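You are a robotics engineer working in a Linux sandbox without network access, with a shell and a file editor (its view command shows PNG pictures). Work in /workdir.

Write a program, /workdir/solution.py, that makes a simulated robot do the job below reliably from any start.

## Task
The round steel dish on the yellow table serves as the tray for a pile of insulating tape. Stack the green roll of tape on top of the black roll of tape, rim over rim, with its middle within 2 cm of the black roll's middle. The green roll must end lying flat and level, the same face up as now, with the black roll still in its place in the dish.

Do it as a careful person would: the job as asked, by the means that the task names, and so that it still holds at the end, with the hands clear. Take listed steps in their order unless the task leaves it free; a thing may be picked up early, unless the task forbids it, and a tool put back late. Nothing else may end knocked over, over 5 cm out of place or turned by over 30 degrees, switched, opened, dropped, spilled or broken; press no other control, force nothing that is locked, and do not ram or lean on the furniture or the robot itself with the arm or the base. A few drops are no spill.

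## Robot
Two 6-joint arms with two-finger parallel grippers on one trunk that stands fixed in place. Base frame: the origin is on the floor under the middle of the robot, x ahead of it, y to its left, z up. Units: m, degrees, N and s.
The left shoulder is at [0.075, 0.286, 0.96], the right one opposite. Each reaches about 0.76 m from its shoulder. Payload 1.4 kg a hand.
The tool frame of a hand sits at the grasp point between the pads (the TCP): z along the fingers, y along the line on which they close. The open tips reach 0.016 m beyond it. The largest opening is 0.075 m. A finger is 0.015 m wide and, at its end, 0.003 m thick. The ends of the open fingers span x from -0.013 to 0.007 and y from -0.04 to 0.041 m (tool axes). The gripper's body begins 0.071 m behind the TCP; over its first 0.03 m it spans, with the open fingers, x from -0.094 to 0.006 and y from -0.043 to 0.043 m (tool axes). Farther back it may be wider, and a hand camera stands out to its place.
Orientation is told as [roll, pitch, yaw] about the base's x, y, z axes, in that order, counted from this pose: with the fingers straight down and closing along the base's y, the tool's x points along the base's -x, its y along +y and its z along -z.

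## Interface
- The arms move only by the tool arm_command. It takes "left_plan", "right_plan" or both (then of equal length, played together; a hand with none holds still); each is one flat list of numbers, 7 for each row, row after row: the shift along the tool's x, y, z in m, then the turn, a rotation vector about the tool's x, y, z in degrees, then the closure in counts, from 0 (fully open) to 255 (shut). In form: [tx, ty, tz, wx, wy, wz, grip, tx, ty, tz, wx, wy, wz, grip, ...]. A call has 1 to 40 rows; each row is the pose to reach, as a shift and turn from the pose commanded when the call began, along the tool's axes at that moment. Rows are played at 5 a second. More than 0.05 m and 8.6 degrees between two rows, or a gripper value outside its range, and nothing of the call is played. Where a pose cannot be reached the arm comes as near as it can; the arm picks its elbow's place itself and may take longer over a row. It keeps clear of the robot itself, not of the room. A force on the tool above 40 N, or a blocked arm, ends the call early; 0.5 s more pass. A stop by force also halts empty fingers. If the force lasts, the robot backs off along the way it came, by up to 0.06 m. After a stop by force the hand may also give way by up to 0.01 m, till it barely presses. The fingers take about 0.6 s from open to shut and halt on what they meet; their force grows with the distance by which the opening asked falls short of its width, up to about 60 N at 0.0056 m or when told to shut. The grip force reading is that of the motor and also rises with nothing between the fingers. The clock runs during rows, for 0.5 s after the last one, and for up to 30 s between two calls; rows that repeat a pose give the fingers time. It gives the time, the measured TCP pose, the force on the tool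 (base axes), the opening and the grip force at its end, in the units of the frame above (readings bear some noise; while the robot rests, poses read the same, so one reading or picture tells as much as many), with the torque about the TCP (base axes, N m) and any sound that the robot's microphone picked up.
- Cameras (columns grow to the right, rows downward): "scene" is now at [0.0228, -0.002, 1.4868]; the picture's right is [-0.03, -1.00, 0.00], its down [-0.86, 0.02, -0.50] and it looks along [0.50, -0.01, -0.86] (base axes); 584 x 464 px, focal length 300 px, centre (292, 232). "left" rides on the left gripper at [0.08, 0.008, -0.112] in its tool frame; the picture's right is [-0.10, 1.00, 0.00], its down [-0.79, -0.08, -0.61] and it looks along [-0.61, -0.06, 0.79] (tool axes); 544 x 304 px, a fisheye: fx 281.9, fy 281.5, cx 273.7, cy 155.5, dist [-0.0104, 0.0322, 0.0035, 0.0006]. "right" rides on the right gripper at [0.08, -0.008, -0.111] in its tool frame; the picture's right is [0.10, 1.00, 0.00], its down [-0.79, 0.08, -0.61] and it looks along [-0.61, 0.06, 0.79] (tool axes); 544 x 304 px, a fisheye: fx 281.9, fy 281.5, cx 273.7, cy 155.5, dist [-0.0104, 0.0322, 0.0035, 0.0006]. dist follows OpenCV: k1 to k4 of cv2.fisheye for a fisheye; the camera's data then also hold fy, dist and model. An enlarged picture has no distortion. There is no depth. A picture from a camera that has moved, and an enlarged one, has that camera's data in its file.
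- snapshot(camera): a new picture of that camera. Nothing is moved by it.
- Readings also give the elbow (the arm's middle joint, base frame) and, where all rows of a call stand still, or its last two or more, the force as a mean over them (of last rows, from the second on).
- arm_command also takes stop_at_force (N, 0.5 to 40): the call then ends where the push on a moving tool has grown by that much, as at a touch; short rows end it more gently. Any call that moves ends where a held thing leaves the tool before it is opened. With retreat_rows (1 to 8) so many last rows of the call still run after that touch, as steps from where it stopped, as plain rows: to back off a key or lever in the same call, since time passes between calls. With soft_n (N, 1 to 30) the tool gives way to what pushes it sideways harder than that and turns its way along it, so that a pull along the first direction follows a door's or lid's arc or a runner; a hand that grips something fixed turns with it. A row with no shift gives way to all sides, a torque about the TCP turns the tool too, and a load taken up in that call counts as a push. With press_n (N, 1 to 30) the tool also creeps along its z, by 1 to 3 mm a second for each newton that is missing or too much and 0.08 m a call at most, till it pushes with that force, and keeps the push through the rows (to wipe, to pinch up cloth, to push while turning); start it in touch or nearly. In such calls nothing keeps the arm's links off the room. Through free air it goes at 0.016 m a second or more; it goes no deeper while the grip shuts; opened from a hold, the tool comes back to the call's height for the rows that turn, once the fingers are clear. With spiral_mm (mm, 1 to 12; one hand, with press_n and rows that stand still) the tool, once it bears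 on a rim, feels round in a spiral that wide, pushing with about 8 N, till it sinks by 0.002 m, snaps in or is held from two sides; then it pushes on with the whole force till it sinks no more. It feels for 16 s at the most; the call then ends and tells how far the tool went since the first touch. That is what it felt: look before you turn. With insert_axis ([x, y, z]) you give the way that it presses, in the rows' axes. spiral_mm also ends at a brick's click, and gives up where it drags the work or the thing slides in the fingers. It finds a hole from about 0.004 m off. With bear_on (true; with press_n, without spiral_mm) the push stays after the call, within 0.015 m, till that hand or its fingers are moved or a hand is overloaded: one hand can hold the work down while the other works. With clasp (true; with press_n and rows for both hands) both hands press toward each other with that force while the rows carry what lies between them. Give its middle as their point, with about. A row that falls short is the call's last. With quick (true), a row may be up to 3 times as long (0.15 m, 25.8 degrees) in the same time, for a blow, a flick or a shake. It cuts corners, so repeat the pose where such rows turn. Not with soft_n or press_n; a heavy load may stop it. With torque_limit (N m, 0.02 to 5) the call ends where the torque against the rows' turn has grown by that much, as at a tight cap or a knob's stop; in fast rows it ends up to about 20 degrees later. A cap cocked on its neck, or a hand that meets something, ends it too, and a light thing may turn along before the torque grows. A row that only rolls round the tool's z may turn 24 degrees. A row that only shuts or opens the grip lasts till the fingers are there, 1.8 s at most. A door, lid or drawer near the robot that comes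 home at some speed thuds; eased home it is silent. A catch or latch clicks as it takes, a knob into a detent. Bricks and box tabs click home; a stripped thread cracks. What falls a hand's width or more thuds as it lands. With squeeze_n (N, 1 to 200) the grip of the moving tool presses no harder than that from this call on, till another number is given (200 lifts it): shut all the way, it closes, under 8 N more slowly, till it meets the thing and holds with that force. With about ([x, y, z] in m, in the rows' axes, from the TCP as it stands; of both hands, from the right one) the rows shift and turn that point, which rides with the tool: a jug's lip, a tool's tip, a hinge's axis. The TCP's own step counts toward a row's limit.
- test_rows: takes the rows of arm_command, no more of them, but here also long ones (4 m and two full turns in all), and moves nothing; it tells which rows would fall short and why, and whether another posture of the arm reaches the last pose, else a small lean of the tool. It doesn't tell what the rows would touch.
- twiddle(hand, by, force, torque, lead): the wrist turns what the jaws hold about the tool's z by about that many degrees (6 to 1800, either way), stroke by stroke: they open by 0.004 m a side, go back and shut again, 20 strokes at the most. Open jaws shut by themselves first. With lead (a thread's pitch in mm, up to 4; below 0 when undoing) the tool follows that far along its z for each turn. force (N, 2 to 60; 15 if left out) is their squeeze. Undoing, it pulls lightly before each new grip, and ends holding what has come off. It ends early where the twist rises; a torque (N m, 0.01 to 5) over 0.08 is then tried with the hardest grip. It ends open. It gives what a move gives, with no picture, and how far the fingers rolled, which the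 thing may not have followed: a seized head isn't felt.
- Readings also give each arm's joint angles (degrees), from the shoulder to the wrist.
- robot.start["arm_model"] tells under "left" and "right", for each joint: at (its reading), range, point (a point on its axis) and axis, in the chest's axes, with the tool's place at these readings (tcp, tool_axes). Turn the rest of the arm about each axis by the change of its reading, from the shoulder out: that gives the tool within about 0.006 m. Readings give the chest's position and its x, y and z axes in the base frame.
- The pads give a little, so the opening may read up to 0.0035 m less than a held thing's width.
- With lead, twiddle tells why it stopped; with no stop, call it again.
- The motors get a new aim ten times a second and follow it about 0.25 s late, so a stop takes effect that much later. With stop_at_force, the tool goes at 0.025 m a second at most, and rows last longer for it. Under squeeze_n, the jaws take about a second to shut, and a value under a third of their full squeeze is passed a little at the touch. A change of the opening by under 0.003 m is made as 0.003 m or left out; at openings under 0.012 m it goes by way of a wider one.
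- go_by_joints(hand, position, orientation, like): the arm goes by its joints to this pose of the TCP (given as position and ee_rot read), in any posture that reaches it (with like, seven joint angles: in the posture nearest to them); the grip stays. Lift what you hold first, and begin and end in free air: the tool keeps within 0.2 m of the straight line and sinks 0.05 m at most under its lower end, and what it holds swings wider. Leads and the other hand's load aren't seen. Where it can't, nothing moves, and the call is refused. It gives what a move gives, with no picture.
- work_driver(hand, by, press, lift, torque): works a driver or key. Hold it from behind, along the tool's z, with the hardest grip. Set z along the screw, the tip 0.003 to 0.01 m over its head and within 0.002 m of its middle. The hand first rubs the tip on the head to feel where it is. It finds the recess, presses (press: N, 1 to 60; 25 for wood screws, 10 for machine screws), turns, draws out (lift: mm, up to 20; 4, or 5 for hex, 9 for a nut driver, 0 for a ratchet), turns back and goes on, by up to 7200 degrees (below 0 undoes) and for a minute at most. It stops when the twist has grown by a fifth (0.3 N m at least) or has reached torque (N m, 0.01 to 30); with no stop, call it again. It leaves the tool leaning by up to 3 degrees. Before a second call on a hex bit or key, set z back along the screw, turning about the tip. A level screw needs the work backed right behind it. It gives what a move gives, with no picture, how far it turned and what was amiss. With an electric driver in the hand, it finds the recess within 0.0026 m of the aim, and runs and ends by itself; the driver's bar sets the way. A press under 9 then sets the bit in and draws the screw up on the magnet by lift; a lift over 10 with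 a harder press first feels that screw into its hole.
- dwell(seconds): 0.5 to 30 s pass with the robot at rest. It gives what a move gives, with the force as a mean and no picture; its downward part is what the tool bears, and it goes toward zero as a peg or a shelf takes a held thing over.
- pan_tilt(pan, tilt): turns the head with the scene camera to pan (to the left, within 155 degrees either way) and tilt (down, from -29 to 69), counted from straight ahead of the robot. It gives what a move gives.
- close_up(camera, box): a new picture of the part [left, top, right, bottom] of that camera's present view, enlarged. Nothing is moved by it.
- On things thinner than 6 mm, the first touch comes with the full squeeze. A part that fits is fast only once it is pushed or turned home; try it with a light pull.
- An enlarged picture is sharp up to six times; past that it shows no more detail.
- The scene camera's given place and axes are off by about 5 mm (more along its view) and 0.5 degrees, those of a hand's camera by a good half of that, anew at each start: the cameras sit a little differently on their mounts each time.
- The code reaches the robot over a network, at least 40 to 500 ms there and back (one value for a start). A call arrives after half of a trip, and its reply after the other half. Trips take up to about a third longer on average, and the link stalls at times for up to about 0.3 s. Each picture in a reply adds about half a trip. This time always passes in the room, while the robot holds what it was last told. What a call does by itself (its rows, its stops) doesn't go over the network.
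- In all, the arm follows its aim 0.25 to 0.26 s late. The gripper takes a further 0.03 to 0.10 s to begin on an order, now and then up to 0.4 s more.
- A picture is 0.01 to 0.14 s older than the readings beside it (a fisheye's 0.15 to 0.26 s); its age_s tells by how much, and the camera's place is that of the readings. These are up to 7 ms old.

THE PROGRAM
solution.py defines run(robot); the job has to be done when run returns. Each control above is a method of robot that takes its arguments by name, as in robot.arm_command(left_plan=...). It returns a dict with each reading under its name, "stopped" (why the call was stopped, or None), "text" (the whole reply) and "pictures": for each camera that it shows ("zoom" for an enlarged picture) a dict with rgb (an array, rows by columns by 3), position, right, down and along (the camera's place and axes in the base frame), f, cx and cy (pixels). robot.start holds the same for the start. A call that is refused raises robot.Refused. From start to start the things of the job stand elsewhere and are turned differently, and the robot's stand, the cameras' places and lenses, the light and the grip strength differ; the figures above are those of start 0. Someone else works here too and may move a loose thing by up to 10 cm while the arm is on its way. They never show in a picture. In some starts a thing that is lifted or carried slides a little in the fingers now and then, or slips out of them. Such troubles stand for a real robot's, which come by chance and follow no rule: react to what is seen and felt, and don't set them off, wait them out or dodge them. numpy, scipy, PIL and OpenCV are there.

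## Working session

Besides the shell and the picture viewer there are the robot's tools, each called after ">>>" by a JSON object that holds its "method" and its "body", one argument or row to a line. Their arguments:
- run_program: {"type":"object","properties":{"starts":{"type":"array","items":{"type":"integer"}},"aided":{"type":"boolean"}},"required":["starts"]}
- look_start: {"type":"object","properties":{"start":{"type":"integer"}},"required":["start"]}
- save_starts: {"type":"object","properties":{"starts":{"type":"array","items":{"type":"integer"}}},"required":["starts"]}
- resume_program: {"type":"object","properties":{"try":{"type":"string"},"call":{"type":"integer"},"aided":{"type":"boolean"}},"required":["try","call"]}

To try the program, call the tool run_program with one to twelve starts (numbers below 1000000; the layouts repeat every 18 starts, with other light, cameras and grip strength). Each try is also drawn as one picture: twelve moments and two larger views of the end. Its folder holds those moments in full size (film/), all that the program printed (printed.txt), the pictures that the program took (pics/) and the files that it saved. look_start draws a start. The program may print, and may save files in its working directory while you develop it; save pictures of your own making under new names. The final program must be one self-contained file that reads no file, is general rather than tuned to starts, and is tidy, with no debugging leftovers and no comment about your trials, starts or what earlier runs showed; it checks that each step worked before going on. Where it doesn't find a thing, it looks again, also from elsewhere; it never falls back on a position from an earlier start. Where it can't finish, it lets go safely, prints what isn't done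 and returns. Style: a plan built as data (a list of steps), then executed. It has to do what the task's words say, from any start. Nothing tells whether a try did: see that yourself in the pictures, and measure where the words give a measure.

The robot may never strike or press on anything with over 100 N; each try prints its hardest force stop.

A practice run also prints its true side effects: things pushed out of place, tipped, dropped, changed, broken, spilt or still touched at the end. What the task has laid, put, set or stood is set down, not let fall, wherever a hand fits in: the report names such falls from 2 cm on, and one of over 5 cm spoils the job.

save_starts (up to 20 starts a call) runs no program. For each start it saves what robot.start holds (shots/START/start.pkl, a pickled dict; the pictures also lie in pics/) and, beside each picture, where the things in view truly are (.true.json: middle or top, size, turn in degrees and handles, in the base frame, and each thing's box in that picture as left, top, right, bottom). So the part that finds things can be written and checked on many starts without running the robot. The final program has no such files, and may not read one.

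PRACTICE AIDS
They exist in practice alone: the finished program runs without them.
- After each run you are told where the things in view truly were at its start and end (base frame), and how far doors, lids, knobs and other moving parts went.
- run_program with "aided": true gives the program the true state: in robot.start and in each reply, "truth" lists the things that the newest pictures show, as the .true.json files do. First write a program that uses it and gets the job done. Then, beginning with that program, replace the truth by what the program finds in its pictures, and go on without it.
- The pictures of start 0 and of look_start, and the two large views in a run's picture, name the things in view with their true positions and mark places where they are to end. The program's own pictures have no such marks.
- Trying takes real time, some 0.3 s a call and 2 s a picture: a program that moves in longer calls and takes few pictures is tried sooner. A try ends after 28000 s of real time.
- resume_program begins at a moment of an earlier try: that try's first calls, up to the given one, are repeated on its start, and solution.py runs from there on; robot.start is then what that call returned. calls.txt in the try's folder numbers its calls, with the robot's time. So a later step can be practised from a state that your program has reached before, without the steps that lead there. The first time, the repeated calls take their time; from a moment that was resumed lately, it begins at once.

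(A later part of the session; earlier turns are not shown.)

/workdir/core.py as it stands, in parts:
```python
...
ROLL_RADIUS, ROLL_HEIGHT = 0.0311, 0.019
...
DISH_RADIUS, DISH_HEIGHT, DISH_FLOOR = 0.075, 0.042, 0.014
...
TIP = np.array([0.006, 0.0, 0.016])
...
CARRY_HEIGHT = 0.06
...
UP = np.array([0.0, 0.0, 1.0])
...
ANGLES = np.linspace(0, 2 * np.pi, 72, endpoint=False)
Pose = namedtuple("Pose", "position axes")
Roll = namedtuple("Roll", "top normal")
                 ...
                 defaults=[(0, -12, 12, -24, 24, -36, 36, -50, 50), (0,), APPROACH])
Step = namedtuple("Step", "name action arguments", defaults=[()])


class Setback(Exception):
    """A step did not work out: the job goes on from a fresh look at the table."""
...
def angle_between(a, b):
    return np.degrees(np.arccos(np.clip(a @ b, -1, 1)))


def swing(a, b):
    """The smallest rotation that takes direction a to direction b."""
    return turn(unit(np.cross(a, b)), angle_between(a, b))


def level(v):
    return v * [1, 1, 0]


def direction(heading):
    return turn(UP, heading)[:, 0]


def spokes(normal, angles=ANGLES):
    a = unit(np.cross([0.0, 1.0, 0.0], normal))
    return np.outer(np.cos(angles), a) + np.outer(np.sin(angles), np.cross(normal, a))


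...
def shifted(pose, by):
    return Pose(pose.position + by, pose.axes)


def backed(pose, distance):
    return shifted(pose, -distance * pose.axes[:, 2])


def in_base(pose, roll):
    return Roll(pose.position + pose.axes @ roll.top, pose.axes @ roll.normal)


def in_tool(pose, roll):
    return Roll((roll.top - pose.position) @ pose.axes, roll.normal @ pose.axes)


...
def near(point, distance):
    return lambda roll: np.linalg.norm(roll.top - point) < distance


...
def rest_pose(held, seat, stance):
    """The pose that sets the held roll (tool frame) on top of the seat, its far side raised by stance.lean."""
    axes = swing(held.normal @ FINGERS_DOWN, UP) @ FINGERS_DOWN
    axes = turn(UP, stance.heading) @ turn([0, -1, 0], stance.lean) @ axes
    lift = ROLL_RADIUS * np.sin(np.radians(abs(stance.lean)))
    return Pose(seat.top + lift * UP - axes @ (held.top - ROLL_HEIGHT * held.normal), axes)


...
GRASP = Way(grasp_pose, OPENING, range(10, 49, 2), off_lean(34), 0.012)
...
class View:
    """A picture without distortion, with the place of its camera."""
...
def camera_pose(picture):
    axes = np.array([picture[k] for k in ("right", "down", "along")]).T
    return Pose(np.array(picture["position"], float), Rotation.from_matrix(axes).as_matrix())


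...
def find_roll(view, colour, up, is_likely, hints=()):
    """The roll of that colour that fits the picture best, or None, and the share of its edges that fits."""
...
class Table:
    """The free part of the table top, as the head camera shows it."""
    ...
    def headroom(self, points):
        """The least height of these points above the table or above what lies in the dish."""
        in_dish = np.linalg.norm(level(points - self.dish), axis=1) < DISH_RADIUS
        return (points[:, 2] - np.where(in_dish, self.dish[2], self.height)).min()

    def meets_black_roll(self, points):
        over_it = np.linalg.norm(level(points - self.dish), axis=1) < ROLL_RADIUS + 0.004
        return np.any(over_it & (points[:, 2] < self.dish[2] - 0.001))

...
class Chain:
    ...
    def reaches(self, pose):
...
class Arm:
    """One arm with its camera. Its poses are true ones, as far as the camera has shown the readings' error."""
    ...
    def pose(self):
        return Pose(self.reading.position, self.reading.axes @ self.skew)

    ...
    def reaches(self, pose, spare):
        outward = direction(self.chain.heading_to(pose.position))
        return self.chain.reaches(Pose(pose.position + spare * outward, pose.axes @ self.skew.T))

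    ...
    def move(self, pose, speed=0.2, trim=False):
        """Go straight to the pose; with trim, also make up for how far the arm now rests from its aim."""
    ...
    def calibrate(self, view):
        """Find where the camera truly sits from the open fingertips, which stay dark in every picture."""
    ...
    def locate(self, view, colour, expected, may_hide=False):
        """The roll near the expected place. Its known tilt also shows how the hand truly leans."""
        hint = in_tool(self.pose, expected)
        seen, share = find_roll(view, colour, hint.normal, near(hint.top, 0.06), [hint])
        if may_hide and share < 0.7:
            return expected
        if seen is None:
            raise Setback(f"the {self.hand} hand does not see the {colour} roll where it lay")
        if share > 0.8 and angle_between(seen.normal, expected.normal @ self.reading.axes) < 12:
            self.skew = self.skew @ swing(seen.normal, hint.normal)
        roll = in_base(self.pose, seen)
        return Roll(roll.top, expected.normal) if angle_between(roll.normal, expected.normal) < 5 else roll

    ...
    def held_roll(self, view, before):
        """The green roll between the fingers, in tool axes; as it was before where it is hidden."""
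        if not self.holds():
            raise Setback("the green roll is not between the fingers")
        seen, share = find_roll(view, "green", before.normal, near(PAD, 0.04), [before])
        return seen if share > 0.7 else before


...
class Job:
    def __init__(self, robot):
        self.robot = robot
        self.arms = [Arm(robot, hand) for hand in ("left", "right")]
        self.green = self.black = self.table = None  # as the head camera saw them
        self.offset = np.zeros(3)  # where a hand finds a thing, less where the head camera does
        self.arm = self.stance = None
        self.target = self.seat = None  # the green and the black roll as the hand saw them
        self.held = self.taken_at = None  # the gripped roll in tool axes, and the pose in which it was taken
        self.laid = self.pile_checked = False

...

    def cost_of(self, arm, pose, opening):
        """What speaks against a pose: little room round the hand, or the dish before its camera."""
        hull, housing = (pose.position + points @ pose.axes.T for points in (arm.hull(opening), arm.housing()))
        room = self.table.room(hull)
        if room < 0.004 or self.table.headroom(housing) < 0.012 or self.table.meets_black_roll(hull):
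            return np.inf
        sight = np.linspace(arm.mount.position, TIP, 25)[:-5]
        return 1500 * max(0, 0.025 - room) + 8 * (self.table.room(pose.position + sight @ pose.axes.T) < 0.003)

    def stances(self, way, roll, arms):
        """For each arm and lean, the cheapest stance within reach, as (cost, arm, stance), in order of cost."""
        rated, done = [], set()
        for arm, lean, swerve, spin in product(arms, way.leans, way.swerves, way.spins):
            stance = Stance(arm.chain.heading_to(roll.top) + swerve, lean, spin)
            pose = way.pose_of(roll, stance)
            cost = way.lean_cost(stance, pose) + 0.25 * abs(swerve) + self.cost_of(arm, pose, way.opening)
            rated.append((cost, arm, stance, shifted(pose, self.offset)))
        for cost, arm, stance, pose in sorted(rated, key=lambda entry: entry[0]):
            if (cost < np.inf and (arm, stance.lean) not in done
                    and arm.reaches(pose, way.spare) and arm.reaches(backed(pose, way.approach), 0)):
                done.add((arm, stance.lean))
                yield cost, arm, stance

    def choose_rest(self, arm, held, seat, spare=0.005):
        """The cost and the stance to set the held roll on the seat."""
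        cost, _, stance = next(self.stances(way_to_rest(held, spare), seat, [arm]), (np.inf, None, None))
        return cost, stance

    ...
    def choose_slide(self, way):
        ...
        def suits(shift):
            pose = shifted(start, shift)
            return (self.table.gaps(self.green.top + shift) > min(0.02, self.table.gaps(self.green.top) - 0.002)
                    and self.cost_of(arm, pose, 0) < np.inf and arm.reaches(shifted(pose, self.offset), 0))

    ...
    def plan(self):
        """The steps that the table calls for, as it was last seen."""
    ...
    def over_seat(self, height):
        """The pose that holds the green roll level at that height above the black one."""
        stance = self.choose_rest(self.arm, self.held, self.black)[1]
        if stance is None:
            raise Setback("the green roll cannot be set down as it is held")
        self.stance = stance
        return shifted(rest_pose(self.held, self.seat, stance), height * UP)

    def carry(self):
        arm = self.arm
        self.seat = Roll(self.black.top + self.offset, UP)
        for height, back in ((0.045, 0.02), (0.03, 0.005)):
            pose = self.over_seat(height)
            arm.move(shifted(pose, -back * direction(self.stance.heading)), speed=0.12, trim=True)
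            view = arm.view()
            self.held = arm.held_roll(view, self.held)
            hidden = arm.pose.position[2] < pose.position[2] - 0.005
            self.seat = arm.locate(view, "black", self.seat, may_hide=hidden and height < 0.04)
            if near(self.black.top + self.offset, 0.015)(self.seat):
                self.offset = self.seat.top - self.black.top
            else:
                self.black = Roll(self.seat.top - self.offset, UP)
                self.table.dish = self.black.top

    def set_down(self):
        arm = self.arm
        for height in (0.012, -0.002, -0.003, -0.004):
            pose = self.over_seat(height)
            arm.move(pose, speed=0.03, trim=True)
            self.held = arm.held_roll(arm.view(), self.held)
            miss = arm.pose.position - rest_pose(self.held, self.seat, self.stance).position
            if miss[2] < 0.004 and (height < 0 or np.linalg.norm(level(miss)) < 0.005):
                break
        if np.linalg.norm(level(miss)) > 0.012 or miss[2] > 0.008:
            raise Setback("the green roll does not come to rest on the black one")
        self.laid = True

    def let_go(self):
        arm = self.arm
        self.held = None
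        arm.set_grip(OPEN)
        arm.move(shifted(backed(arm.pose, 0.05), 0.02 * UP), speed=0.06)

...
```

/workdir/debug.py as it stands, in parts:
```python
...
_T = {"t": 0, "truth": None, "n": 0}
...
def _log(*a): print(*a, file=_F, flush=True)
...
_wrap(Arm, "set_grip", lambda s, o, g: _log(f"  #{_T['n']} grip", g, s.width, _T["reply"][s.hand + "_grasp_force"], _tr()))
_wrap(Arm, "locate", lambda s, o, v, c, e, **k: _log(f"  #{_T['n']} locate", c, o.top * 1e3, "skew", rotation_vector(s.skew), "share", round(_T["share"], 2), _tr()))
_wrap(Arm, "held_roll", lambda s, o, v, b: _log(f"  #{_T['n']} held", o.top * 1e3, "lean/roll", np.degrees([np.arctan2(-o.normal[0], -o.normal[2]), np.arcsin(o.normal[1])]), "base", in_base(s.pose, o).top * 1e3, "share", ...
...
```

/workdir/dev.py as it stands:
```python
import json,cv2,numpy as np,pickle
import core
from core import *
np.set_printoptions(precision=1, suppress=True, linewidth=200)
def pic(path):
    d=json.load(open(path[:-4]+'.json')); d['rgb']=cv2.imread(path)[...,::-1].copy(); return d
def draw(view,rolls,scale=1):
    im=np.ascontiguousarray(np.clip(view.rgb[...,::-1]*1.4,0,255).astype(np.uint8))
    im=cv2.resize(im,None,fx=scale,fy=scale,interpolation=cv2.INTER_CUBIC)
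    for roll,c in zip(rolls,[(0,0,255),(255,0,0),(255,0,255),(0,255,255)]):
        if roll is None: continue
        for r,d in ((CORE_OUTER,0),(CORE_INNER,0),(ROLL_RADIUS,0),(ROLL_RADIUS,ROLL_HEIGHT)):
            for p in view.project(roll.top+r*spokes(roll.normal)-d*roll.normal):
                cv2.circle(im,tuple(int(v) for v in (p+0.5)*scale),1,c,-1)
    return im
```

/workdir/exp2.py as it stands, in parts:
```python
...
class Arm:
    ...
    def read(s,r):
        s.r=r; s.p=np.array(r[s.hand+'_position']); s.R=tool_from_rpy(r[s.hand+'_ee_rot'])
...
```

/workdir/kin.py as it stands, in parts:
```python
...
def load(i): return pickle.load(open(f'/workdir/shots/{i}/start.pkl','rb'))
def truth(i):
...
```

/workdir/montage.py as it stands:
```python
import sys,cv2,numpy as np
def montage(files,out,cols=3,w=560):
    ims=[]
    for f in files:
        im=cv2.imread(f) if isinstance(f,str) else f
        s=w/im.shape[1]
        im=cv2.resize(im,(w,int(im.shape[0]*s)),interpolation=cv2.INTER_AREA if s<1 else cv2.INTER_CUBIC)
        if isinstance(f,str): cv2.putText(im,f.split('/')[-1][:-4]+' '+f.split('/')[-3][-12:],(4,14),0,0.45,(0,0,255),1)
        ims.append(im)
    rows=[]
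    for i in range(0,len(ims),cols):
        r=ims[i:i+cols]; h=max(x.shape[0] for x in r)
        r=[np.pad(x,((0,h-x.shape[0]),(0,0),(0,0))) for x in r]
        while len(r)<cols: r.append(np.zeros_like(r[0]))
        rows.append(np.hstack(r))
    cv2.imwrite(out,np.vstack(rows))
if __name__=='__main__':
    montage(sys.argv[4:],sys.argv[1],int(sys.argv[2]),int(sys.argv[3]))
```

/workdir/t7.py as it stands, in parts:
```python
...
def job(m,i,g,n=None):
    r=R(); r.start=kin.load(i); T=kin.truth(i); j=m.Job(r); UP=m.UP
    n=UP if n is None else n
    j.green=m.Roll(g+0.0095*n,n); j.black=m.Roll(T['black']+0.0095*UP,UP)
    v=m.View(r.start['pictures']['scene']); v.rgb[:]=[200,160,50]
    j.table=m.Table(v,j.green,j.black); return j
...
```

View /workdir/m.png

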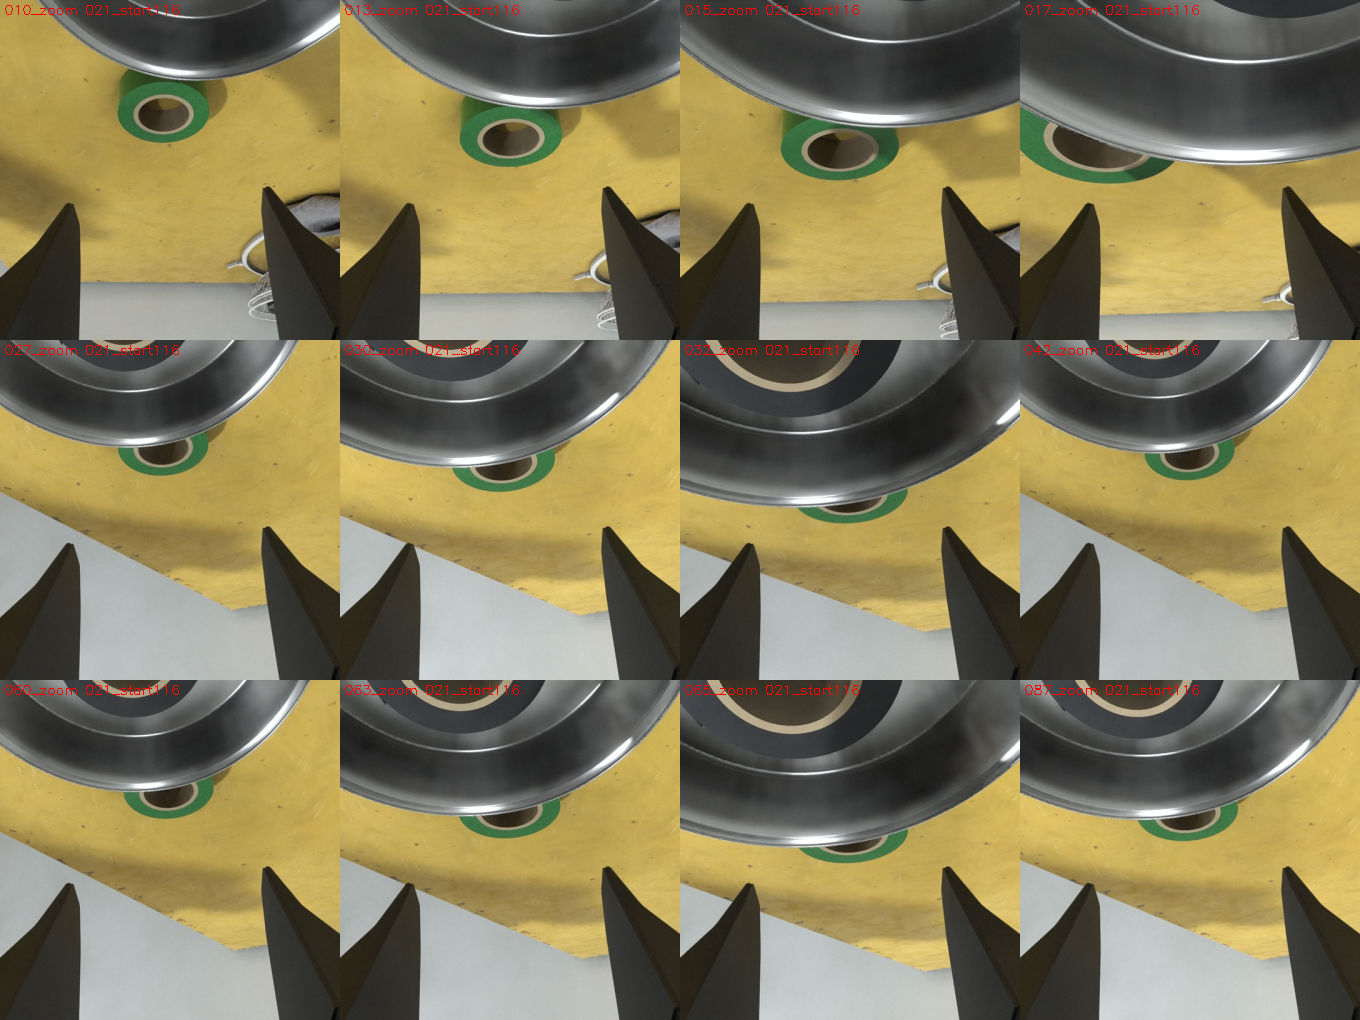

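```bash
cd /workdir && P=runs/021_start114/pics && python montage.py m.png 4 340 $P/020_zoom.png $P/024_zoom.png $P/026_zoom.png $P/029_zoom.png $P/031_zoom.png $P/065_zoom.png $P/068_zoom.png $P/070_zoom.png; cat t7.py; cat ds.py; cat summ.py
```

```text
import core, core_v3, kin, time, numpy as np, sys
class R: pass
rng=np.random.default_rng(1)
def job(m,i,g,n=None):
    r=R(); r.start=kin.load(i); T=kin.truth(i); j=m.Job(r); UP=m.UP
    n=UP if n is None else n
    j.green=m.Roll(g+0.0095*n,n); j.black=m.Roll(T['black']+0.0095*UP,UP)
    v=m.View(r.start['pictures']['scene']); v.rgb[:]=[200,160,50]
    j.table=m.Table(v,j.green,j.black); return j
def plan(j):
    t=time.time()
    try: p=j.plan(); return (len(p),j.arm.hand,j.stance.lean,j.stance.spin,round(j.stance.heading-j.arm.chain.heading_to(j.green.top))),round(time.time()-t,1)
    except Exception as e: return str(e),round(time.time()-t,1)
if __name__=='__main__':
  for i in range(18):
    T=kin.truth(i)
    for k in range(4):
        a=rng.uniform(0,6.28); g=T['green']+(k>0)*rng.uniform(.05,.1)*np.array([np.cos(a),np.sin(a),0])
        d=np.linalg.norm((g-T['black'])[:2])
        if d<0.107: continue
        o,n=plan(job(core_v3,i,g)),plan(job(core,i,g))
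        if o[0]!=n[0] or n[1]>2 or len(n[0])!=5: print(i,k,round(d,3),o,n)
"""dataset of hand pictures from aided runs"""
from dev import *
import kin,glob,re,os
class R: pass
def dataset(run):
    s=int(run.split('start')[1]); D=f'runs/{run}'
    r=R(); r.start=kin.load(s); arms={h:Arm(r,h) for h in('left','right')}
    calls=[int(l.split()[0]) for l in open(D+'/calls.txt') if 'close_up' in l]
    pics=dict(zip(calls,sorted(glob.glob(D+'/pics/*_zoom.png'))))
    L=open(D+'/log.txt').read().split('\n'); hand=None; shift={}; skew={}; out=[]; last=0; off={}
    num=lambda t: np.array([float(v) for v in re.findall(r'-?\d+\.?\d*',t)])
    for l in L:
        m=re.search(r'#(\d+)',l)
        if m: last=int(m.group(1))
        if l.startswith('PLAN'): hand=l.split()[2]
        if 'calib' in l and '[' in l: shift[l.split()[1]]=num(l.split('[')[1])/1e3
        kind=None
        if ' locate ' in l and 'SETBACK' not in l: kind=l.split()[2]; n=last
        elif ' held ' in l and 'SETBACK' not in l: kind='held'; n=last
        elif 'SETBACK held_roll' in l: kind='held'; n=last+1
        if not kind or n not in pics: continue
        T=re.findall(r'\[([^\[\]]*)\] tilt (\d+)',l)
        if len(T)<2: continue
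        T=[(num(a),int(b)) for a,b in T]; blk=min(T,key=lambda t:abs(t[0][2]-0.783)); grn=[t for t in T if t is not blk][0]
        tr=blk if kind=='black' else grn
        if kind=='green' and hand not in skew: skew[hand]=Rotation.from_rotvec(num(re.search(r'skew \[(.*?)\]',l).group(1)),degrees=True).as_matrix(); off[hand]=num(re.search(r'\[(.*?)\]',l).group(1))/1e3-tr[0]-0.0095*UP
        a=arms[hand]; p=pic(pics[n]); cam=camera_pose(p); axes=cam.axes@a.mount.axes.T
        pose=Pose(cam.position-axes@a.mount.position,axes@skew[hand])
        out.append(dict(run=run,n=n,kind=kind,view=View(p,shifted(a.mount,shift.get(hand,np.zeros(3)))),pose=pose,truth=Roll(tr[0]+0.0095*UP+off[hand],UP),tilt=tr[1],file=pics[n]))
    return out
if __name__=='__main__':
    import sys,time
    rng=np.random.default_rng(0)
    for run in sys.argv[1:]:
        row=[]
        for d in dataset(run):
            hint=in_tool(d['pose'],Roll(d['truth'].top+rng.normal(size=3)*0.002,UP))
            f,s=find_roll(d['view'],'black' if d['kind']=='black' else 'green',hint.normal,lambda r:np.linalg.norm(r.top-hint.top)<0.05,[hint])
            if f is None: row.append(f"{d['n']}{d['kind'][0]}:NONE"); continue
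            b=in_base(d['pose'],f)
            row.append(f"{d['n']}{d['kind'][0]}:{s:.2f}/{np.linalg.norm(b.top-d['truth'].top)*1e3:.0f}mm/{angle_between(b.normal,UP):.0f}v{d['tilt']}")
        print(run,' '.join(row))
import sys,glob,re
for D in sorted(glob.glob(f'runs/{sys.argv[1]}_start*'),key=lambda d:int(d.split('start')[1])):
    L=open(D+'/log.txt').read().split('\n')
    plans=[' '.join(l.replace('[',' ').replace(']',' ').split()[i] for i in (1,2,4,7)) for l in L if l.startswith('PLAN')]
    g=[re.search(r'\[([^\[\]]*)\] tilt',l) for l in L if 'survey green' in l]
    sh=[float(re.search(r'share ([\d.]+)',l).group(1)) for l in L if 'share' in l]
    err=[[float(v) for v in re.search(r'err \[(.*?)\]',l).group(1).split()] for l in L if ' move ' in l and 'err' in l]
    print(D[5:],plans,'minshare',sorted(sh)[:2],'zerr',min(e[2] for e in err),max(e[2] for e in err),'short',sum('SHORT' in l for l in L),'nocal',sum('calib' in l and 'None' in l for l in L),[m.group(1) for m in g if m][1:-1])
```

View /workdir/m.png

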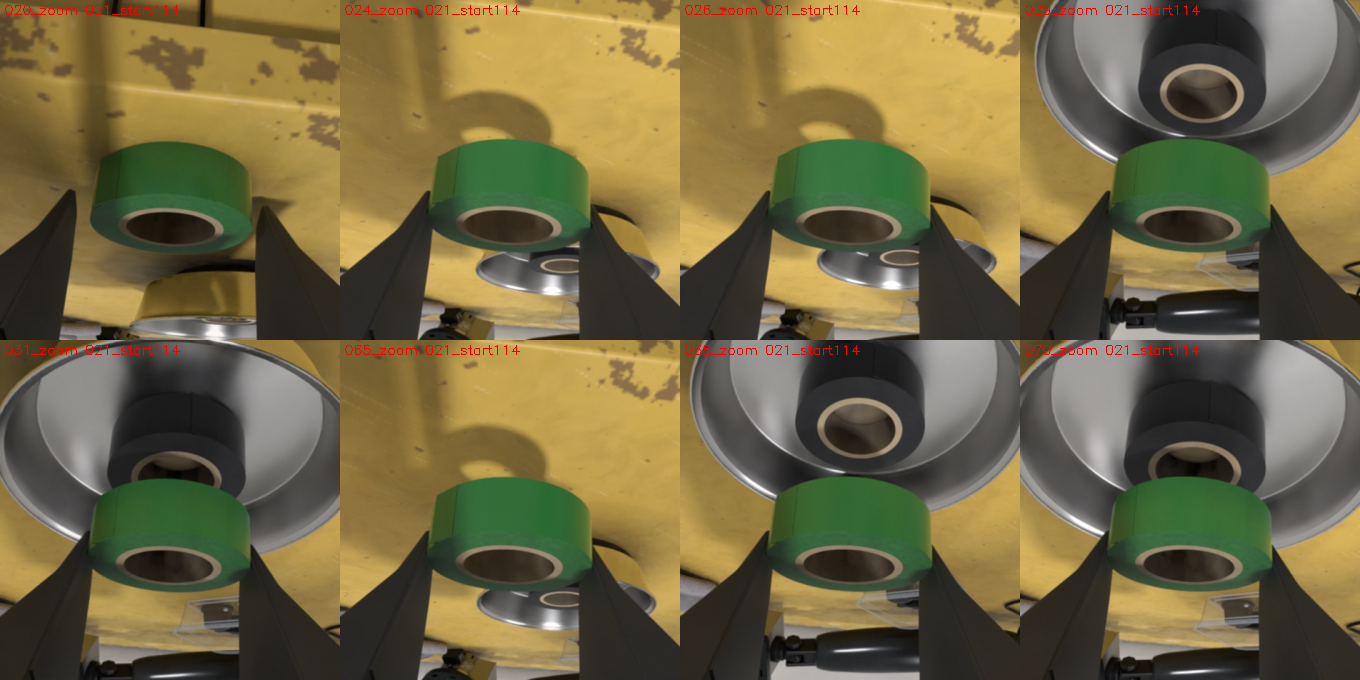

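```bash
cd /workdir && cat > t9.py <<'EOF'
from dev import *
import kin
class R: pass
r=R(); r.start=kin.load(8); a=Arm(r,'left')
P='runs/021_start116/pics/'
dish=np.array([0.433,0.118,0.7925])
def hides(points,camera):
    line=points+np.linspace(0,1,40)[:,None,None]*(camera-points)
    inside=np.linalg.norm(level(line-dish),axis=-1)<DISH_RADIUS
    return np.any((inside!=inside[0])&(line[...,2]<0.76+DISH_HEIGHT),axis=0).mean()
for n in (10,13,15,17,27,30,32,42,51,60,63,65,75,84,87,97,106):
    p=pic(P+f'{n:03d}_zoom.png'); cam=camera_pose(p); axes=cam.axes@a.mount.axes.T
    a.reading=Pose(cam.position-axes@a.mount.position,axes); a.width=0.075
    if a.lens_shift is None: a.calibrate(View(p,a.mount))
    v=View(p,shifted(a.mount,a.lens_shift))
    g=Roll(np.array([0.53,0.028,0.7785]) if n<17 else np.array([0.478,0.019,0.7785]),UP)
    hint=in_tool(a.pose,g)
    seen,share=find_roll(v,'green',hint.normal,near(hint.top,0.06),[hint])
    if n==10: a.skew=a.skew@swing(seen.normal,hint.normal)
    rim=g.top+ROLL_RADIUS*spokes(UP,ANGLES[::3])
    z=a.pose.axes[:,2]
    print(n,'lean',round(angle_between(z,-UP)),'head',round(np.degrees(np.arctan2(z[1],z[0]))),'hid',round(hides(rim,cam.position),2),'share',round(share,2),None if seen is None else ((in_base(a.pose,seen).top-g.top)*1e3,round(angle_between(in_base(a.pose,seen).normal,UP))))
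EOF
python t9.py; grep -h "locate black" runs/01[0-9]_start*/log.txt | grep -o "share [0-9.]*" | awk '{print $2}' | paste - - | sort -n | head -20 | tr '\n' ';'
```

```text
10 lean 33 head -31 hid 0.0 share 0.95 (array([ 4.1, -1.9,  0.7]), 0)
13 lean 33 head -30 hid 0.0 share 0.9 (array([ 4. , -1.4,  1.9]), 0)
15 lean 34 head -30 hid 0.12 share 0.75 (array([-3.1, -3.5,  2.7]), 0)
17 lean 34 head -30 hid 0.38 share 0.5 None
27 lean 34 head -68 hid 0.38 share 0.59 (array([ 4.1, -1.9, -2.2]), 4)
30 lean 35 head -69 hid 0.38 share 0.56 (array([ 3.8, -2.6, -1.4]), 3)
32 lean 34 head -70 hid 0.46 share 0.5 None
42 lean 34 head -68 hid 0.38 share 0.6 (array([ 13.6, -23.5,  -9.1]), 40)
51 lean 34 head -68 hid 0.38 share 0.6 (array([ 14. , -23.8, -10.1]), 40)
60 lean 34 head -69 hid 0.38 share 0.58 (array([ 3.4, -0.9, -2.2]), 2)
63 lean 34 head -69 hid 0.38 share 0.53 (array([ 4.1, -2.9, -1.6]), 3)
65 lean 34 head -70 hid 0.46 share 0.5 None
75 lean 34 head -68 hid 0.38 share 0.6 (array([ 15.5, -26.6, -12.3]), 41)
84 lean 34 head -69 hid 0.38 share 0.58 (array([ 3.9, -1. , -2.2]), 2)
87 lean 34 head -69 hid 0.38 share 0.51 (array([ 4.2, -2.5, -1.4]), 3)
97 lean 34 head -68 hid 0.38 share 0.61 (array([ 13.7, -23.6, -10.4]), 42)
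106 lean 34 head -69 hid 0.38 share 0.59 (array([ 3.7, -0.9, -1.7]), 3)
0.58	0.85;0.58	0.99;0.6	1.0;0.62	0.6;0.65	1.0;0.71	0.76;0.71	1.0;0.9	0.65;1.0	0.54;1.0	0.58;1.0	0.58;1.0	0.61;1.0	0.64;1.0	0.68;1.0	0.76;1.0	0.78;1.0	1.0;1.0	1.0;1.0	1.0;1.0	1.0;
```

```bash
cd /workdir && python - <<'EOF'
s=open('core.py').read()
def rep(a,b):
    global s
    assert s.count(a)==1,(s.count(a),a)
    s=s.replace(a,b)

rep('''    def meets_black_roll(self, points):''','''    def hides(self, points, camera):
        """The share of these points that the dish's wall hides from a camera at that place."""
        lines = points + np.linspace(0, 1, 30)[:, None, None] * (camera - points)
        in_dish = np.linalg.norm(level(lines - self.dish), axis=-1) < DISH_RADIUS
        return np.any((in_dish != in_dish[0]) & (lines[..., 2] < self.height + DISH_HEIGHT), axis=0).mean()

    def meets_black_roll(self, points):''')

rep('''        if seen is None:
            raise Setback(f"the {self.hand} hand does not see the {colour} roll where it lay")''',
'''        if seen is None or share < 0.7 and angle_between(seen.normal, hint.normal) > 15:
            raise Setback(f"the {self.hand} hand does not see the {colour} roll where it lay")''')

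rep('''    def cost_of(self, arm, pose, opening):
        """What speaks against a pose: little room round the hand, or the dish before its camera."""
        hull, housing = (pose.position + points @ pose.axes.T for points in (arm.hull(opening), arm.housing()))
        room = self.table.room(hull)
        if room < 0.004 or self.table.headroom(housing) < 0.012 or self.table.meets_black_roll(hull):
            return np.inf
        sight = np.linspace(arm.mount.position, TIP, 25)[:-5]
        return 1500 * max(0, 0.025 - room) + 8 * (self.table.room(pose.position + sight @ pose.axes.T) < 0.003)
''','''    def cost_of_room(self, arm, pose, opening):
        """What speaks against a pose with little room round the hand."""
        hull, housing = (pose.position + points @ pose.axes.T for points in (arm.hull(opening), arm.housing()))
        room = self.table.room(hull)
        if room < 0.004 or self.table.headroom(housing) < 0.012 or self.table.meets_black_roll(hull):
            return np.inf
        return 1500 * max(0, 0.025 - room)

    def cost_of_sight(self, arm, pose, roll):
        """What speaks against a pose where the dish hides the roll from the hand's camera, on the way in and there."""
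        rim = roll.top + ROLL_RADIUS * spokes(roll.normal, ANGLES[::3])
        on_the_way, there = (self.table.hides(rim, backed(pose, distance).position + pose.axes @ arm.mount.position)
                             for distance in (0.03, 0))
        return 50 * on_the_way + 12 * there if on_the_way < 0.25 else np.inf

    def cost_of_repeat(self, way, arm, stance):
        """What speaks against going at the green roll as before, where that did not work out."""
        repeats = sum((way.pose_of, arm) == (tried.way.pose_of, tried.arm) and near(tried.place, 0.02)(self.green)
                      and abs(stance.heading - tried.heading) < 20 for tried in self.attempts)
        return 10 * repeats if repeats < 2 else np.inf
''')
rep('''            cost = way.lean_cost(stance, pose) + 0.25 * abs(swerve) + self.cost_of(arm, pose, way.opening)
            rated.append((cost, arm, stance, shifted(pose, self.offset)))
        for cost, arm, stance, pose in sorted(rated, key=lambda entry: entry[0]):
            if (cost < np.inf and (arm, stance.lean) not in done
                    and arm.reaches(pose, way.spare) and arm.reaches(backed(pose, way.approach), 0)):
''','''            cost = way.lean_cost(stance, pose) + 0.25 * abs(swerve) + self.cost_of_room(arm, pose, way.opening)
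            if cost < np.inf:
                cost += self.cost_of_sight(arm, pose, roll) + self.cost_of_repeat(way, arm, stance)
            rated.append((cost, arm, stance, shifted(pose, self.offset)))
        for cost, arm, stance, pose in sorted(rated, key=lambda entry: entry[0]):
            if (cost < np.inf and (arm, stance.lean) not in done
                    and arm.reaches(pose, way.spare) and arm.reaches(backed(pose, way.approach), 0)):
''')
rep("self.cost_of(arm, pose, 0) < np.inf and arm.reaches(shifted(pose, self.offset), 0))","self.cost_of_room(arm, pose, 0) < np.inf and arm.reaches(shifted(pose, self.offset), 0))")
rep('''Step = namedtuple("Step", "name action arguments", defaults=[()])
''','''Attempt = namedtuple("Attempt", "way arm heading place")
Step = namedtuple("Step", "name action arguments", defaults=[()])
''')
rep('''        self.arm = self.stance = None
''','''        self.way = self.arm = self.stance = None
        self.attempts = []  # the earlier ones, none of which got the job done
''')
open('core.py','w').write(s)
EOF
grep -n "def plan" -A 28 core.py
```

```text
774:    def plan(self):
775-        """The steps that the table calls for, as it was last seen."""
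776-        self.laid = self.pile_checked = False
777-        for way in (GRASP, HOOK, DRAG) if lies_flat(self.green, 15) else (GRASP_TILTED,):
778-            self.arm, self.stance = self.choose(way, self.arms)
779-            if self.arm:
780-                break
781-        else:
782-            raise Setback("neither arm can get at the green roll")
783-        if way.opening == 0:
784-            return [Step("come near the green roll", self.come_near, (way,)),
785-                    Step("shut the fingers", self.arm.set_grip, (SHUT,)),
786-                    Step("look closely at the roll", self.inspect, (way,)),
787-                    Step("put the fingertips to it", self.close_in, (way,)),
788-                    Step("pull it nearer", self.pull, (way,)),
789-                    Step("lift the fingers off it", self.let_go_safely)]
790-        return [Step("come near the green roll", self.come_near, (way,)),
791-                Step("look closely at it", self.inspect, (way,)),
792-                Step("put the fingers round it", self.close_in, (way,)),
793-                Step("grip it", self.grip),
794-                Step("lift it", self.lift),
795-                Step("carry it over the black roll", self.carry),
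796-                Step("set it down", self.set_down),
797-                Step("let go", self.let_go),
798-                Step("check the pile", self.check_pile)]
799-
800-    # ----- the steps
801-
802-    def follow_target(self):
```

```bash
cd /workdir && python - <<'EOF'
s=open('core.py').read()
def rep(a,b):
    global s
    assert s.count(a)==1,(s.count(a),a)
    s=s.replace(a,b)
rep('''        repeats = sum((way.pose_of, arm) == (tried.way.pose_of, tried.arm) and near(tried.place, 0.02)(self.green)
                      and abs(stance.heading - tried.heading) < 20 for tried in self.attempts)
        return 10 * repeats if repeats < 2 else np.inf
''','''        repeats = sum(way.pose_of is failed.way.pose_of and arm is failed.arm
                      and abs(stance.heading - failed.heading) < 20 for failed in self.failures)
        return 8 * repeats if repeats < 3 else np.inf
''')
rep('''        self.way = self.arm = self.stance = None
        self.attempts = []  # the earlier ones, none of which got the job done
''','''        self.arm = self.stance = None
        self.attempts, self.failures = [], []  # all goes at the green roll, and the earlier ones at its present place
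''')
rep('''        self.laid = self.pile_checked = False
        for way in (GRASP''','''        self.laid = self.pile_checked = False
        self.failures = [attempt for attempt in self.attempts if near(attempt.place, 0.02)(self.green)]
        for way in (GRASP''')
rep('''        else:
            raise Setback("neither arm can get at the green roll")
''','''        else:
            self.attempts.clear()
            raise Setback("neither arm can get at the green roll")
        self.attempts.append(Attempt(way, self.arm, self.stance.heading, self.green.top))
''')
a=s.index('    def carry(self):'); b=s.index('    def set_down(self):')
s=s[:a]+'''    def look_at_seat(self, height, back, may_hide=True):
        """Hold the green roll above the black one and measure both. Tells whether the black one showed."""
        arm, pose = self.arm, self.over_seat(height)
        arm.move(shifted(pose, -back * direction(self.stance.heading)), speed=0.12, trim=True)
        view = arm.view()
        self.held = arm.held_roll(view, self.held)
        before, self.seat = self.seat, arm.locate(view, "black", self.seat, may_hide)
        if near(before.top, 0.015)(self.seat):
            self.offset = self.seat.top - self.black.top
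        else:
            self.black = Roll(self.seat.top - self.offset, UP)
            self.table.dish = self.black.top
        return self.seat is not before

    def carry(self):
        """Go over the dish; where the held roll hides the black one, look from higher up."""
        self.seat = Roll(self.black.top + self.offset, UP)
        if not self.look_at_seat(0.045, 0.02) and not self.look_at_seat(0.055, 0.005):
            self.look_at_seat(0.08, 0.005, may_hide=False)
        self.look_at_seat(0.03, 0.005)

'''+s[b:]
open('core.py','w').write(s)
EOF
cat > t10.py <<'EOF'
"""green roll all round the dish"""
import core, core_v5, kin, numpy as np, sys
from t7 import job, plan
from multiprocessing import Pool
def hid(j,way):
    pose=way.pose_of(j.green,j.stance); rim=j.green.top+core.ROLL_RADIUS*core.spokes(core.UP,core.ANGLES[::3])
    return core.Table.hides(j.table,rim,core.backed(pose,0.03).position+pose.axes@j.arm.mount.position)
def one(a):
    i,d,ang=a; T=kin.truth(i)
    g=T['black']+d*core.direction(ang); g[2]=T['green'][2]
    out=[]
    for m in (core_v5,core):
        j=job(m,i,g); p,t=plan(j)
        if isinstance(p,str): out.append('   NONE      '); continue
        way=m.GRASP if p[0]==9 else m.HOOK
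        out.append(f"{'G' if p[0]==9 else 'H'}{p[1][0]}{p[2]:2d}/{p[4]:+3d} h{hid(j,way):.2f}")
    return a,np.linalg.norm(g[:2]-T['green'][:2]),out,t
if __name__=='__main__':
    A=[(i,d,ang) for i in range(18) for d in (0.108,0.12,0.14) for ang in range(0,360,20)]
    A=[a for a in A if np.linalg.norm((kin.truth(a[0])['black']+a[1]*core.direction(a[2])-kin.truth(a[0])['green'])[:2])<0.105]
    with Pool(8) as p: res=p.map(one,A)
    print(len(res),'cases; changed',sum(o[0]!=o[1] for _,_,o,_ in res),'max t',max(r[3] for r in res))
    for a,m,o,t in res:
        if 'NONE' in o[1] or o[1][0]=='H' and o[0][0]!='H' or float(o[1][-4:])>0.1: print(a,round(m,2),o,t)
EOF
nproc; time python t10.py
```

```text
2
105 cases; changed 43 max t 15.0
(4, 0.108, 0) 0.09 ['Gl34/+12 h0.58', 'Hl38/ +0 h0.17'] 1.0
(4, 0.108, 300) 0.05 ['Gl34/-36 h0.54', 'Hr38/+12 h0.00'] 1.0
(4, 0.108, 320) 0.03 ['Gl34/-24 h0.58', 'Hr46/+24 h0.00'] 1.1
(4, 0.108, 340) 0.06 ['Gl34/ +0 h0.58', 'Hr42/+12 h0.00'] 1.7
(4, 0.12, 0) 0.09 ['Gl34/+12 h0.38', 'Gl26/ +0 h0.21'] 2.1
(4, 0.12, 320) 0.02 ['Gl34/-12 h0.38', 'Gl24/-12 h0.21'] 1.3
(4, 0.12, 340) 0.05 ['Gl34/ +0 h0.42', 'Gl22/ +0 h0.21'] 2.3
(5, 0.108, 300) 0.1 ['Gl34/-36 h0.54', 'Hr38/+12 h0.00'] 1.0
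(5, 0.108, 320) 0.08 ['Gl34/-24 h0.58', 'Hr38/+12 h0.17'] 1.2
(5, 0.108, 340) 0.09 ['Gl34/ +0 h0.58', 'Hl42/-12 h0.21'] 1.8
(5, 0.12, 300) 0.1 ['Gl34/-36 h0.38', 'Gl26/-24 h0.21'] 1.8
(5, 0.12, 320) 0.07 ['Gl34/-12 h0.38', 'Gl26/ +0 h0.21'] 2.7
(8, 0.108, 0) 0.09 ['Gl34/+24 h0.54', 'Gl10/-12 h0.21'] 0.2
(8, 0.108, 320) 0.03 ['Gl34/-12 h0.58', 'Gl14/+24 h0.21'] 0.7
(8, 0.108, 340) 0.05 ['Gl34/ +0 h0.54', 'Gl14/-24 h0.21'] 0.8
(8, 0.12, 320) 0.01 ['Gl34/-12 h0.42', 'Gl26/ +0 h0.21'] 1.1
(13, 0.12, 300) 0.1 ['Gl34/-24 h0.42', 'Gl26/-24 h0.21'] 1.0
(14, 0.108, 300) 0.09 ['Gl34/-36 h0.58', 'Hr38/+12 h0.00'] 0.8
(14, 0.108, 320) 0.09 ['Gl34/-24 h0.58', 'Hr42/+12 h0.21'] 1.3
(14, 0.12, 300) 0.08 ['Gl34/-36 h0.38', 'Gl34/+12 h0.12'] 2.5
(14, 0.12, 320) 0.08 ['Gl34/-12 h0.42', 'Hr38/ +0 h0.00'] 3.6
(14, 0.14, 320) 0.06 ['Gl36/-12 h0.17', 'Gl36/-12 h0.17'] 4.9
(17, 0.108, 0) 0.1 ['Hl38/+12 h0.17', 'Hl38/+12 h0.17'] 0.9
(17, 0.108, 320) 0.07 ['Hr38/+24 h0.17', 'Hr38/+24 h0.17'] 1.1
(17, 0.12, 0) 0.1 ['Gl48/-24 h0.21', 'Gl48/-24 h0.21'] 4.2
(17, 0.12, 320) 0.06 ['Gr46/-24 h0.29', 'Hr38/+12 h0.00'] 2.6
(17, 0.12, 340) 0.07 ['Hr38/ +0 h0.17', 'Hr42/+12 h0.21'] 3.6
real	1m23.401s
user	2m42.511s
sys	0m0.710s
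```

```bash
cd /workdir && cat core.py debug.py > solution.py && cat inject.py
```

```text
# ======== development only: a drop on the way
_carry = Job.carry
def _drop(self):
    if _T.get("dropped"): return _carry(self)
    _T["dropped"] = True
    arm = self.arm
    rng = np.random.default_rng(int(abs(self.robot.start["right_position"][0]) * 1e4) + SEED)
    dist = rng.uniform(*RANGE[rng.integers(len(RANGE))])
    self.seat = Roll(self.black.top + self.offset, UP)
    pose = self.over_seat(0.04)
    back = unit(level(arm.pose.position - pose.position))
    arm.move(shifted(pose, dist * back), speed=0.12, trim=True)
    _log("DROP at", dist)
    arm.command([[0, 0, 0, 0, 0, 0, 0]] * 3)
    arm.command([[0, 0, 0, 0, 0, 0, 255]] * 3)
    raise Setback("dropped")
Job.carry = _drop
```

>>> {"method": "resume_program", "body": {
  "try": "runs/021_start116",
  "call": 17,
  "aided": false
}}

```text
start 116: the program crashed; ended at 42 s after 22 calls; force stops 0; side effects: tape is still touched; picture: runs/022_start116/film.png
truly, at the start (base frame, m): insulating tape middle [0.53, 0.028, 0.769], turned -143.0 degrees; insulating tape middle [0.433, 0.118, 0.783], turned -45.0 degrees; steel parts dish middle [0.433, 0.118, 0.781], turned -45.0 degrees; masking tape middle [0.253, 0.221, 0.772], turned -45.0 degrees; left table drawer middle [0.3, 0.251, 0.658], slid to 0.0 (shut 0.0, open 0.34); cover screw middle [0.535, 0.411, 0.767], turned -160.0 degrees; spinner knob middle [0.571, 0.39, 0.777], turned -45.0 degrees; parts tub middle [0.558, 0.43, 0.78], turned 173.0 degrees; socket switch middle [0.263, 0.507, 0.794], turned to -12.0 degrees (shut -12.0, open 12.0); guard nut middle [0.577, 0.453, 0.77], turned -37.0 degrees; high speed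 button middle [0.573, 0.557, 0.843], slid to -0.0 (shut 0.0, open 0.007)
truly, at the end (base frame, m): insulating tape middle [0.414, 0.105, 0.845], turned 179.0 degrees; insulating tape middle [0.433, 0.118, 0.783], turned -45.0 degrees; steel parts dish middle [0.433, 0.118, 0.781], turned -45.0 degrees; masking tape middle [0.253, 0.221, 0.772], turned -45.0 degrees; socket switch middle [0.263, 0.507, 0.794], turned to -12.0 degrees (shut -12.0, open 12.0); cover screw middle [0.535, 0.381, 0.767], turned -10.0 degrees; spinner knob middle [0.571, 0.39, 0.777], turned -45.0 degrees; cover screw middle [0.535, 0.411, 0.767], turned -160.0 degrees; parts tub middle [0.558, 0.43, 0.78], turned 173.0 degrees; guard nut middle [0.577, 0.453, 0.77], turned -37.0 degrees; off button middle [0.531, 0.596, 0.837], slid to -0.0 (shut 0.0, open 0.007); low speed button middle [0.545, 0.583, 0.839], slid to -0.0 (shut 0.0, open 0.007); medium speed button middle [0.559, 0.57, 0.841], slid to -0.0 (shut 0.0, open 0.007); high speed button middle [0.573, 0.557, 0.843], slid to -0.0 (shut 0.0, open 0.007)
truly, parts that move: left table drawer slides from 0 (shut) to 340 (open) mm: 0 at the start, 0 to 0 on the way, 0 at the end; socket switch turns from -12 (shut) to 12 (open) degrees: -12 at the start, -12 to -12 on the way, -12 at the end; high speed button slides from 0 (shut) to 7 (open) mm: -0 at the start, -0 to -0 on the way, -0 at the end; off button slides from 0 (shut) to 7 (open) mm: -0 at the start, -0 to -0 on the way, -0 at the end; low speed button slides from 0 (shut) to 7 (open) mm: -0 at the start, -0 to -0 on the way, -0 at the end; medium speed button slides from 0 (shut) to 7 (open) mm: -0 at the start, -0 to -0 on the way, -0 at the end; right table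 drawer slides from 0 (shut) to 340 (open) mm: 0 at the start, 0 to 0 on the way, 0 at the end; motor shaft turns from 0 (shut) to 360 (open) degrees: 0 at the start, 0 to 0 on the way, 0 at the end
Traceback (most recent call last):
  File "solution.py", line 1034, in run
    _run(_Spy(robot))
    ~~~~^^^^^^^^^^^^^
  File "solution.py", line 981, in run
    execute(robot, job.plan())
    ~~~~~~~^^^^^^^^^^^^^^^^^^^
  File "solution.py", line 1028, in execute
    try: _exec(robot, [st])
         ~~~~~^^^^^^^^^^^^^
  File "solution.py", line 962, in execute
    step.action(*step.arguments)
    ~~~~~~~~~~~^^^^^^^^^^^^^^^^^
  File "solution.py", line 897, in carry
    if not self.look_at_seat(0.045, 0.02) and not self.look_at_seat(0.055, 0.005):
           ~~~~~~~~~~~~~~~~~^^^^^^^^^^^^^
  File "solution.py", line 886, in look_at_seat
    before, self.seat = self.seat, arm.locate(view, "black", self.seat, may_hide)
                                   ~~~~~~~~~~^^^^^^^^^^^^^^^^^^^^^^^^^^^^^^^^^^^^
  File "solution.py", line 1011, in new
    after(self, out, *a, **k); return out
    ~~~~~^^^^^^^^^^^^^^^^^^^^
TypeError: <lambda>() takes 5 positional arguments but 6 were given
```

```bash
cd /workdir && sed -i 's/lambda s, o, v, c, e, \*\*k:/lambda s, o, v, c, e, *a, **k:/' debug.py && cat core.py debug.py > solution.py
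```

```text
(no output)
```

>>> {"method": "resume_program", "body": {
  "try": "runs/021_start116",
  "call": 17,
  "aided": false
}}

```text
start 116: the program ran to its end; ended at 59 s after 37 calls; force stops 0; side effects: none; picture: runs/023_start116/film.png
truly, at the start (base frame, m): insulating tape middle [0.53, 0.028, 0.769], turned -143.0 degrees; insulating tape middle [0.433, 0.118, 0.783], turned -45.0 degrees; steel parts dish middle [0.433, 0.118, 0.781], turned -45.0 degrees; masking tape middle [0.253, 0.221, 0.772], turned -45.0 degrees; left table drawer middle [0.3, 0.251, 0.658], slid to 0.0 (shut 0.0, open 0.34); cover screw middle [0.535, 0.411, 0.767], turned -160.0 degrees; spinner knob middle [0.571, 0.39, 0.777], turned -45.0 degrees; parts tub middle [0.558, 0.43, 0.78], turned 173.0 degrees; socket switch middle [0.263, 0.507, 0.794], turned to -12.0 degrees (shut -12.0, open 12.0); guard nut middle [0.577, 0.453, 0.77], turned -37.0 degrees; high speed button middle [0.573, 0.557, 0.843], slid to -0.0 (shut 0.0, open 0.007)
truly, at the end (base frame, m): insulating tape middle [0.436, 0.123, 0.802], turned 179.0 degrees; insulating tape middle [0.433, 0.118, 0.783], turned -45.0 degrees; masking tape middle [0.253, 0.221, 0.772], turned -45.0 degrees; socket switch middle [0.263, 0.507, 0.794], turned to -12.0 degrees (shut -12.0, open 12.0); left table drawer middle [0.3, 0.251, 0.658], slid to 0.0 (shut 0.0, open 0.34); steel parts dish middle [0.433, 0.118, 0.781], turned -45.0 degrees; spinner knob middle [0.571, 0.39, 0.777], turned -45.0 degrees; parts tub middle [0.558, 0.43, 0.78], turned 173.0 degrees; guard nut middle [0.577, 0.453, 0.77], turned -37.0 degrees; off button middle [0.531, 0.596, 0.837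], slid to -0.0 (shut 0.0, open 0.007); low speed button middle [0.545, 0.583, 0.839], slid to -0.0 (shut 0.0, open 0.007); medium speed button middle [0.559, 0.57, 0.841], slid to -0.0 (shut 0.0, open 0.007); high speed button middle [0.573, 0.557, 0.843], slid to -0.0 (shut 0.0, open 0.007)
truly, parts that move: left table drawer slides from 0 (shut) to 340 (open) mm: 0 at the start, 0 to 0 on the way, 0 at the end; socket switch turns from -12 (shut) to 12 (open) degrees: -12 at the start, -12 to -12 on the way, -12 at the end; high speed button slides from 0 (shut) to 7 (open) mm: -0 at the start, -0 to -0 on the way, -0 at the end; off button slides from 0 (shut) to 7 (open) mm: -0 at the start, -0 to -0 on the way, -0 at the end; low speed button slides from 0 (shut) to 7 (open) mm: -0 at the start, -0 to -0 on the way, -0 at the end; medium speed button slides from 0 (shut) to 7 (open) mm: -0 at the start, -0 to -0 on the way, -0 at the end; right table drawer slides from 0 (shut) to 340 (open) mm: 0 at the start, 0 to 0 on the way, 0 at the end; tilt knob turns from -180 (shut) to 90 (open) degrees: -0 at the start, -0 to -0 on the way, -0 at the end
The green roll lies on the black one.
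```

```bash
cd /workdir && cat > inject2.py <<'EOF'

# ======== development only: park the roll against the dish first
_carry = Job.carry
def _park(self):
    if _T.get("parked"): return _carry(self)
    _T["parked"] = True
    arm = self.arm
    rng = np.random.default_rng(int(abs(self.robot.start["right_position"][0]) * 1e4) + SEED)
    sight = Job.cost_of_sight
    Job.cost_of_sight = lambda *a: 0
    for _ in range(20):
        ang, d = rng.uniform(305, 355), rng.choice([0.109, 0.112, 0.12])
        spot = self.black.top + d * direction(ang); spot[2] = self.table.height
        stance = self.choose_rest(arm, self.held, Roll(spot, UP))[1]
        if stance: break
    Job.cost_of_sight = sight
    _log("PARK at", ang, d, stance)
    if not stance: return _carry(self)
    pose = rest_pose(self.held, Roll(spot + self.offset, UP), stance)
    arm.move(shifted(pose, CARRY_HEIGHT * UP), speed=0.12, trim=True)
    arm.move(shifted(pose, 0.05 * UP), speed=0.06, trim=True)
    arm.move(shifted(pose, 0.012 * UP), speed=0.04, trim=True)
    arm.move(shifted(pose, -0.003 * UP), speed=0.03, trim=True)
    self.let_go()
    self.attempts.clear()
    raise Setback("parked")
Job.carry = _park
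EOF
(cat core.py debug.py; echo "SEED=1"; cat inject2.py) > solution.py
```

```text
(no output)
```

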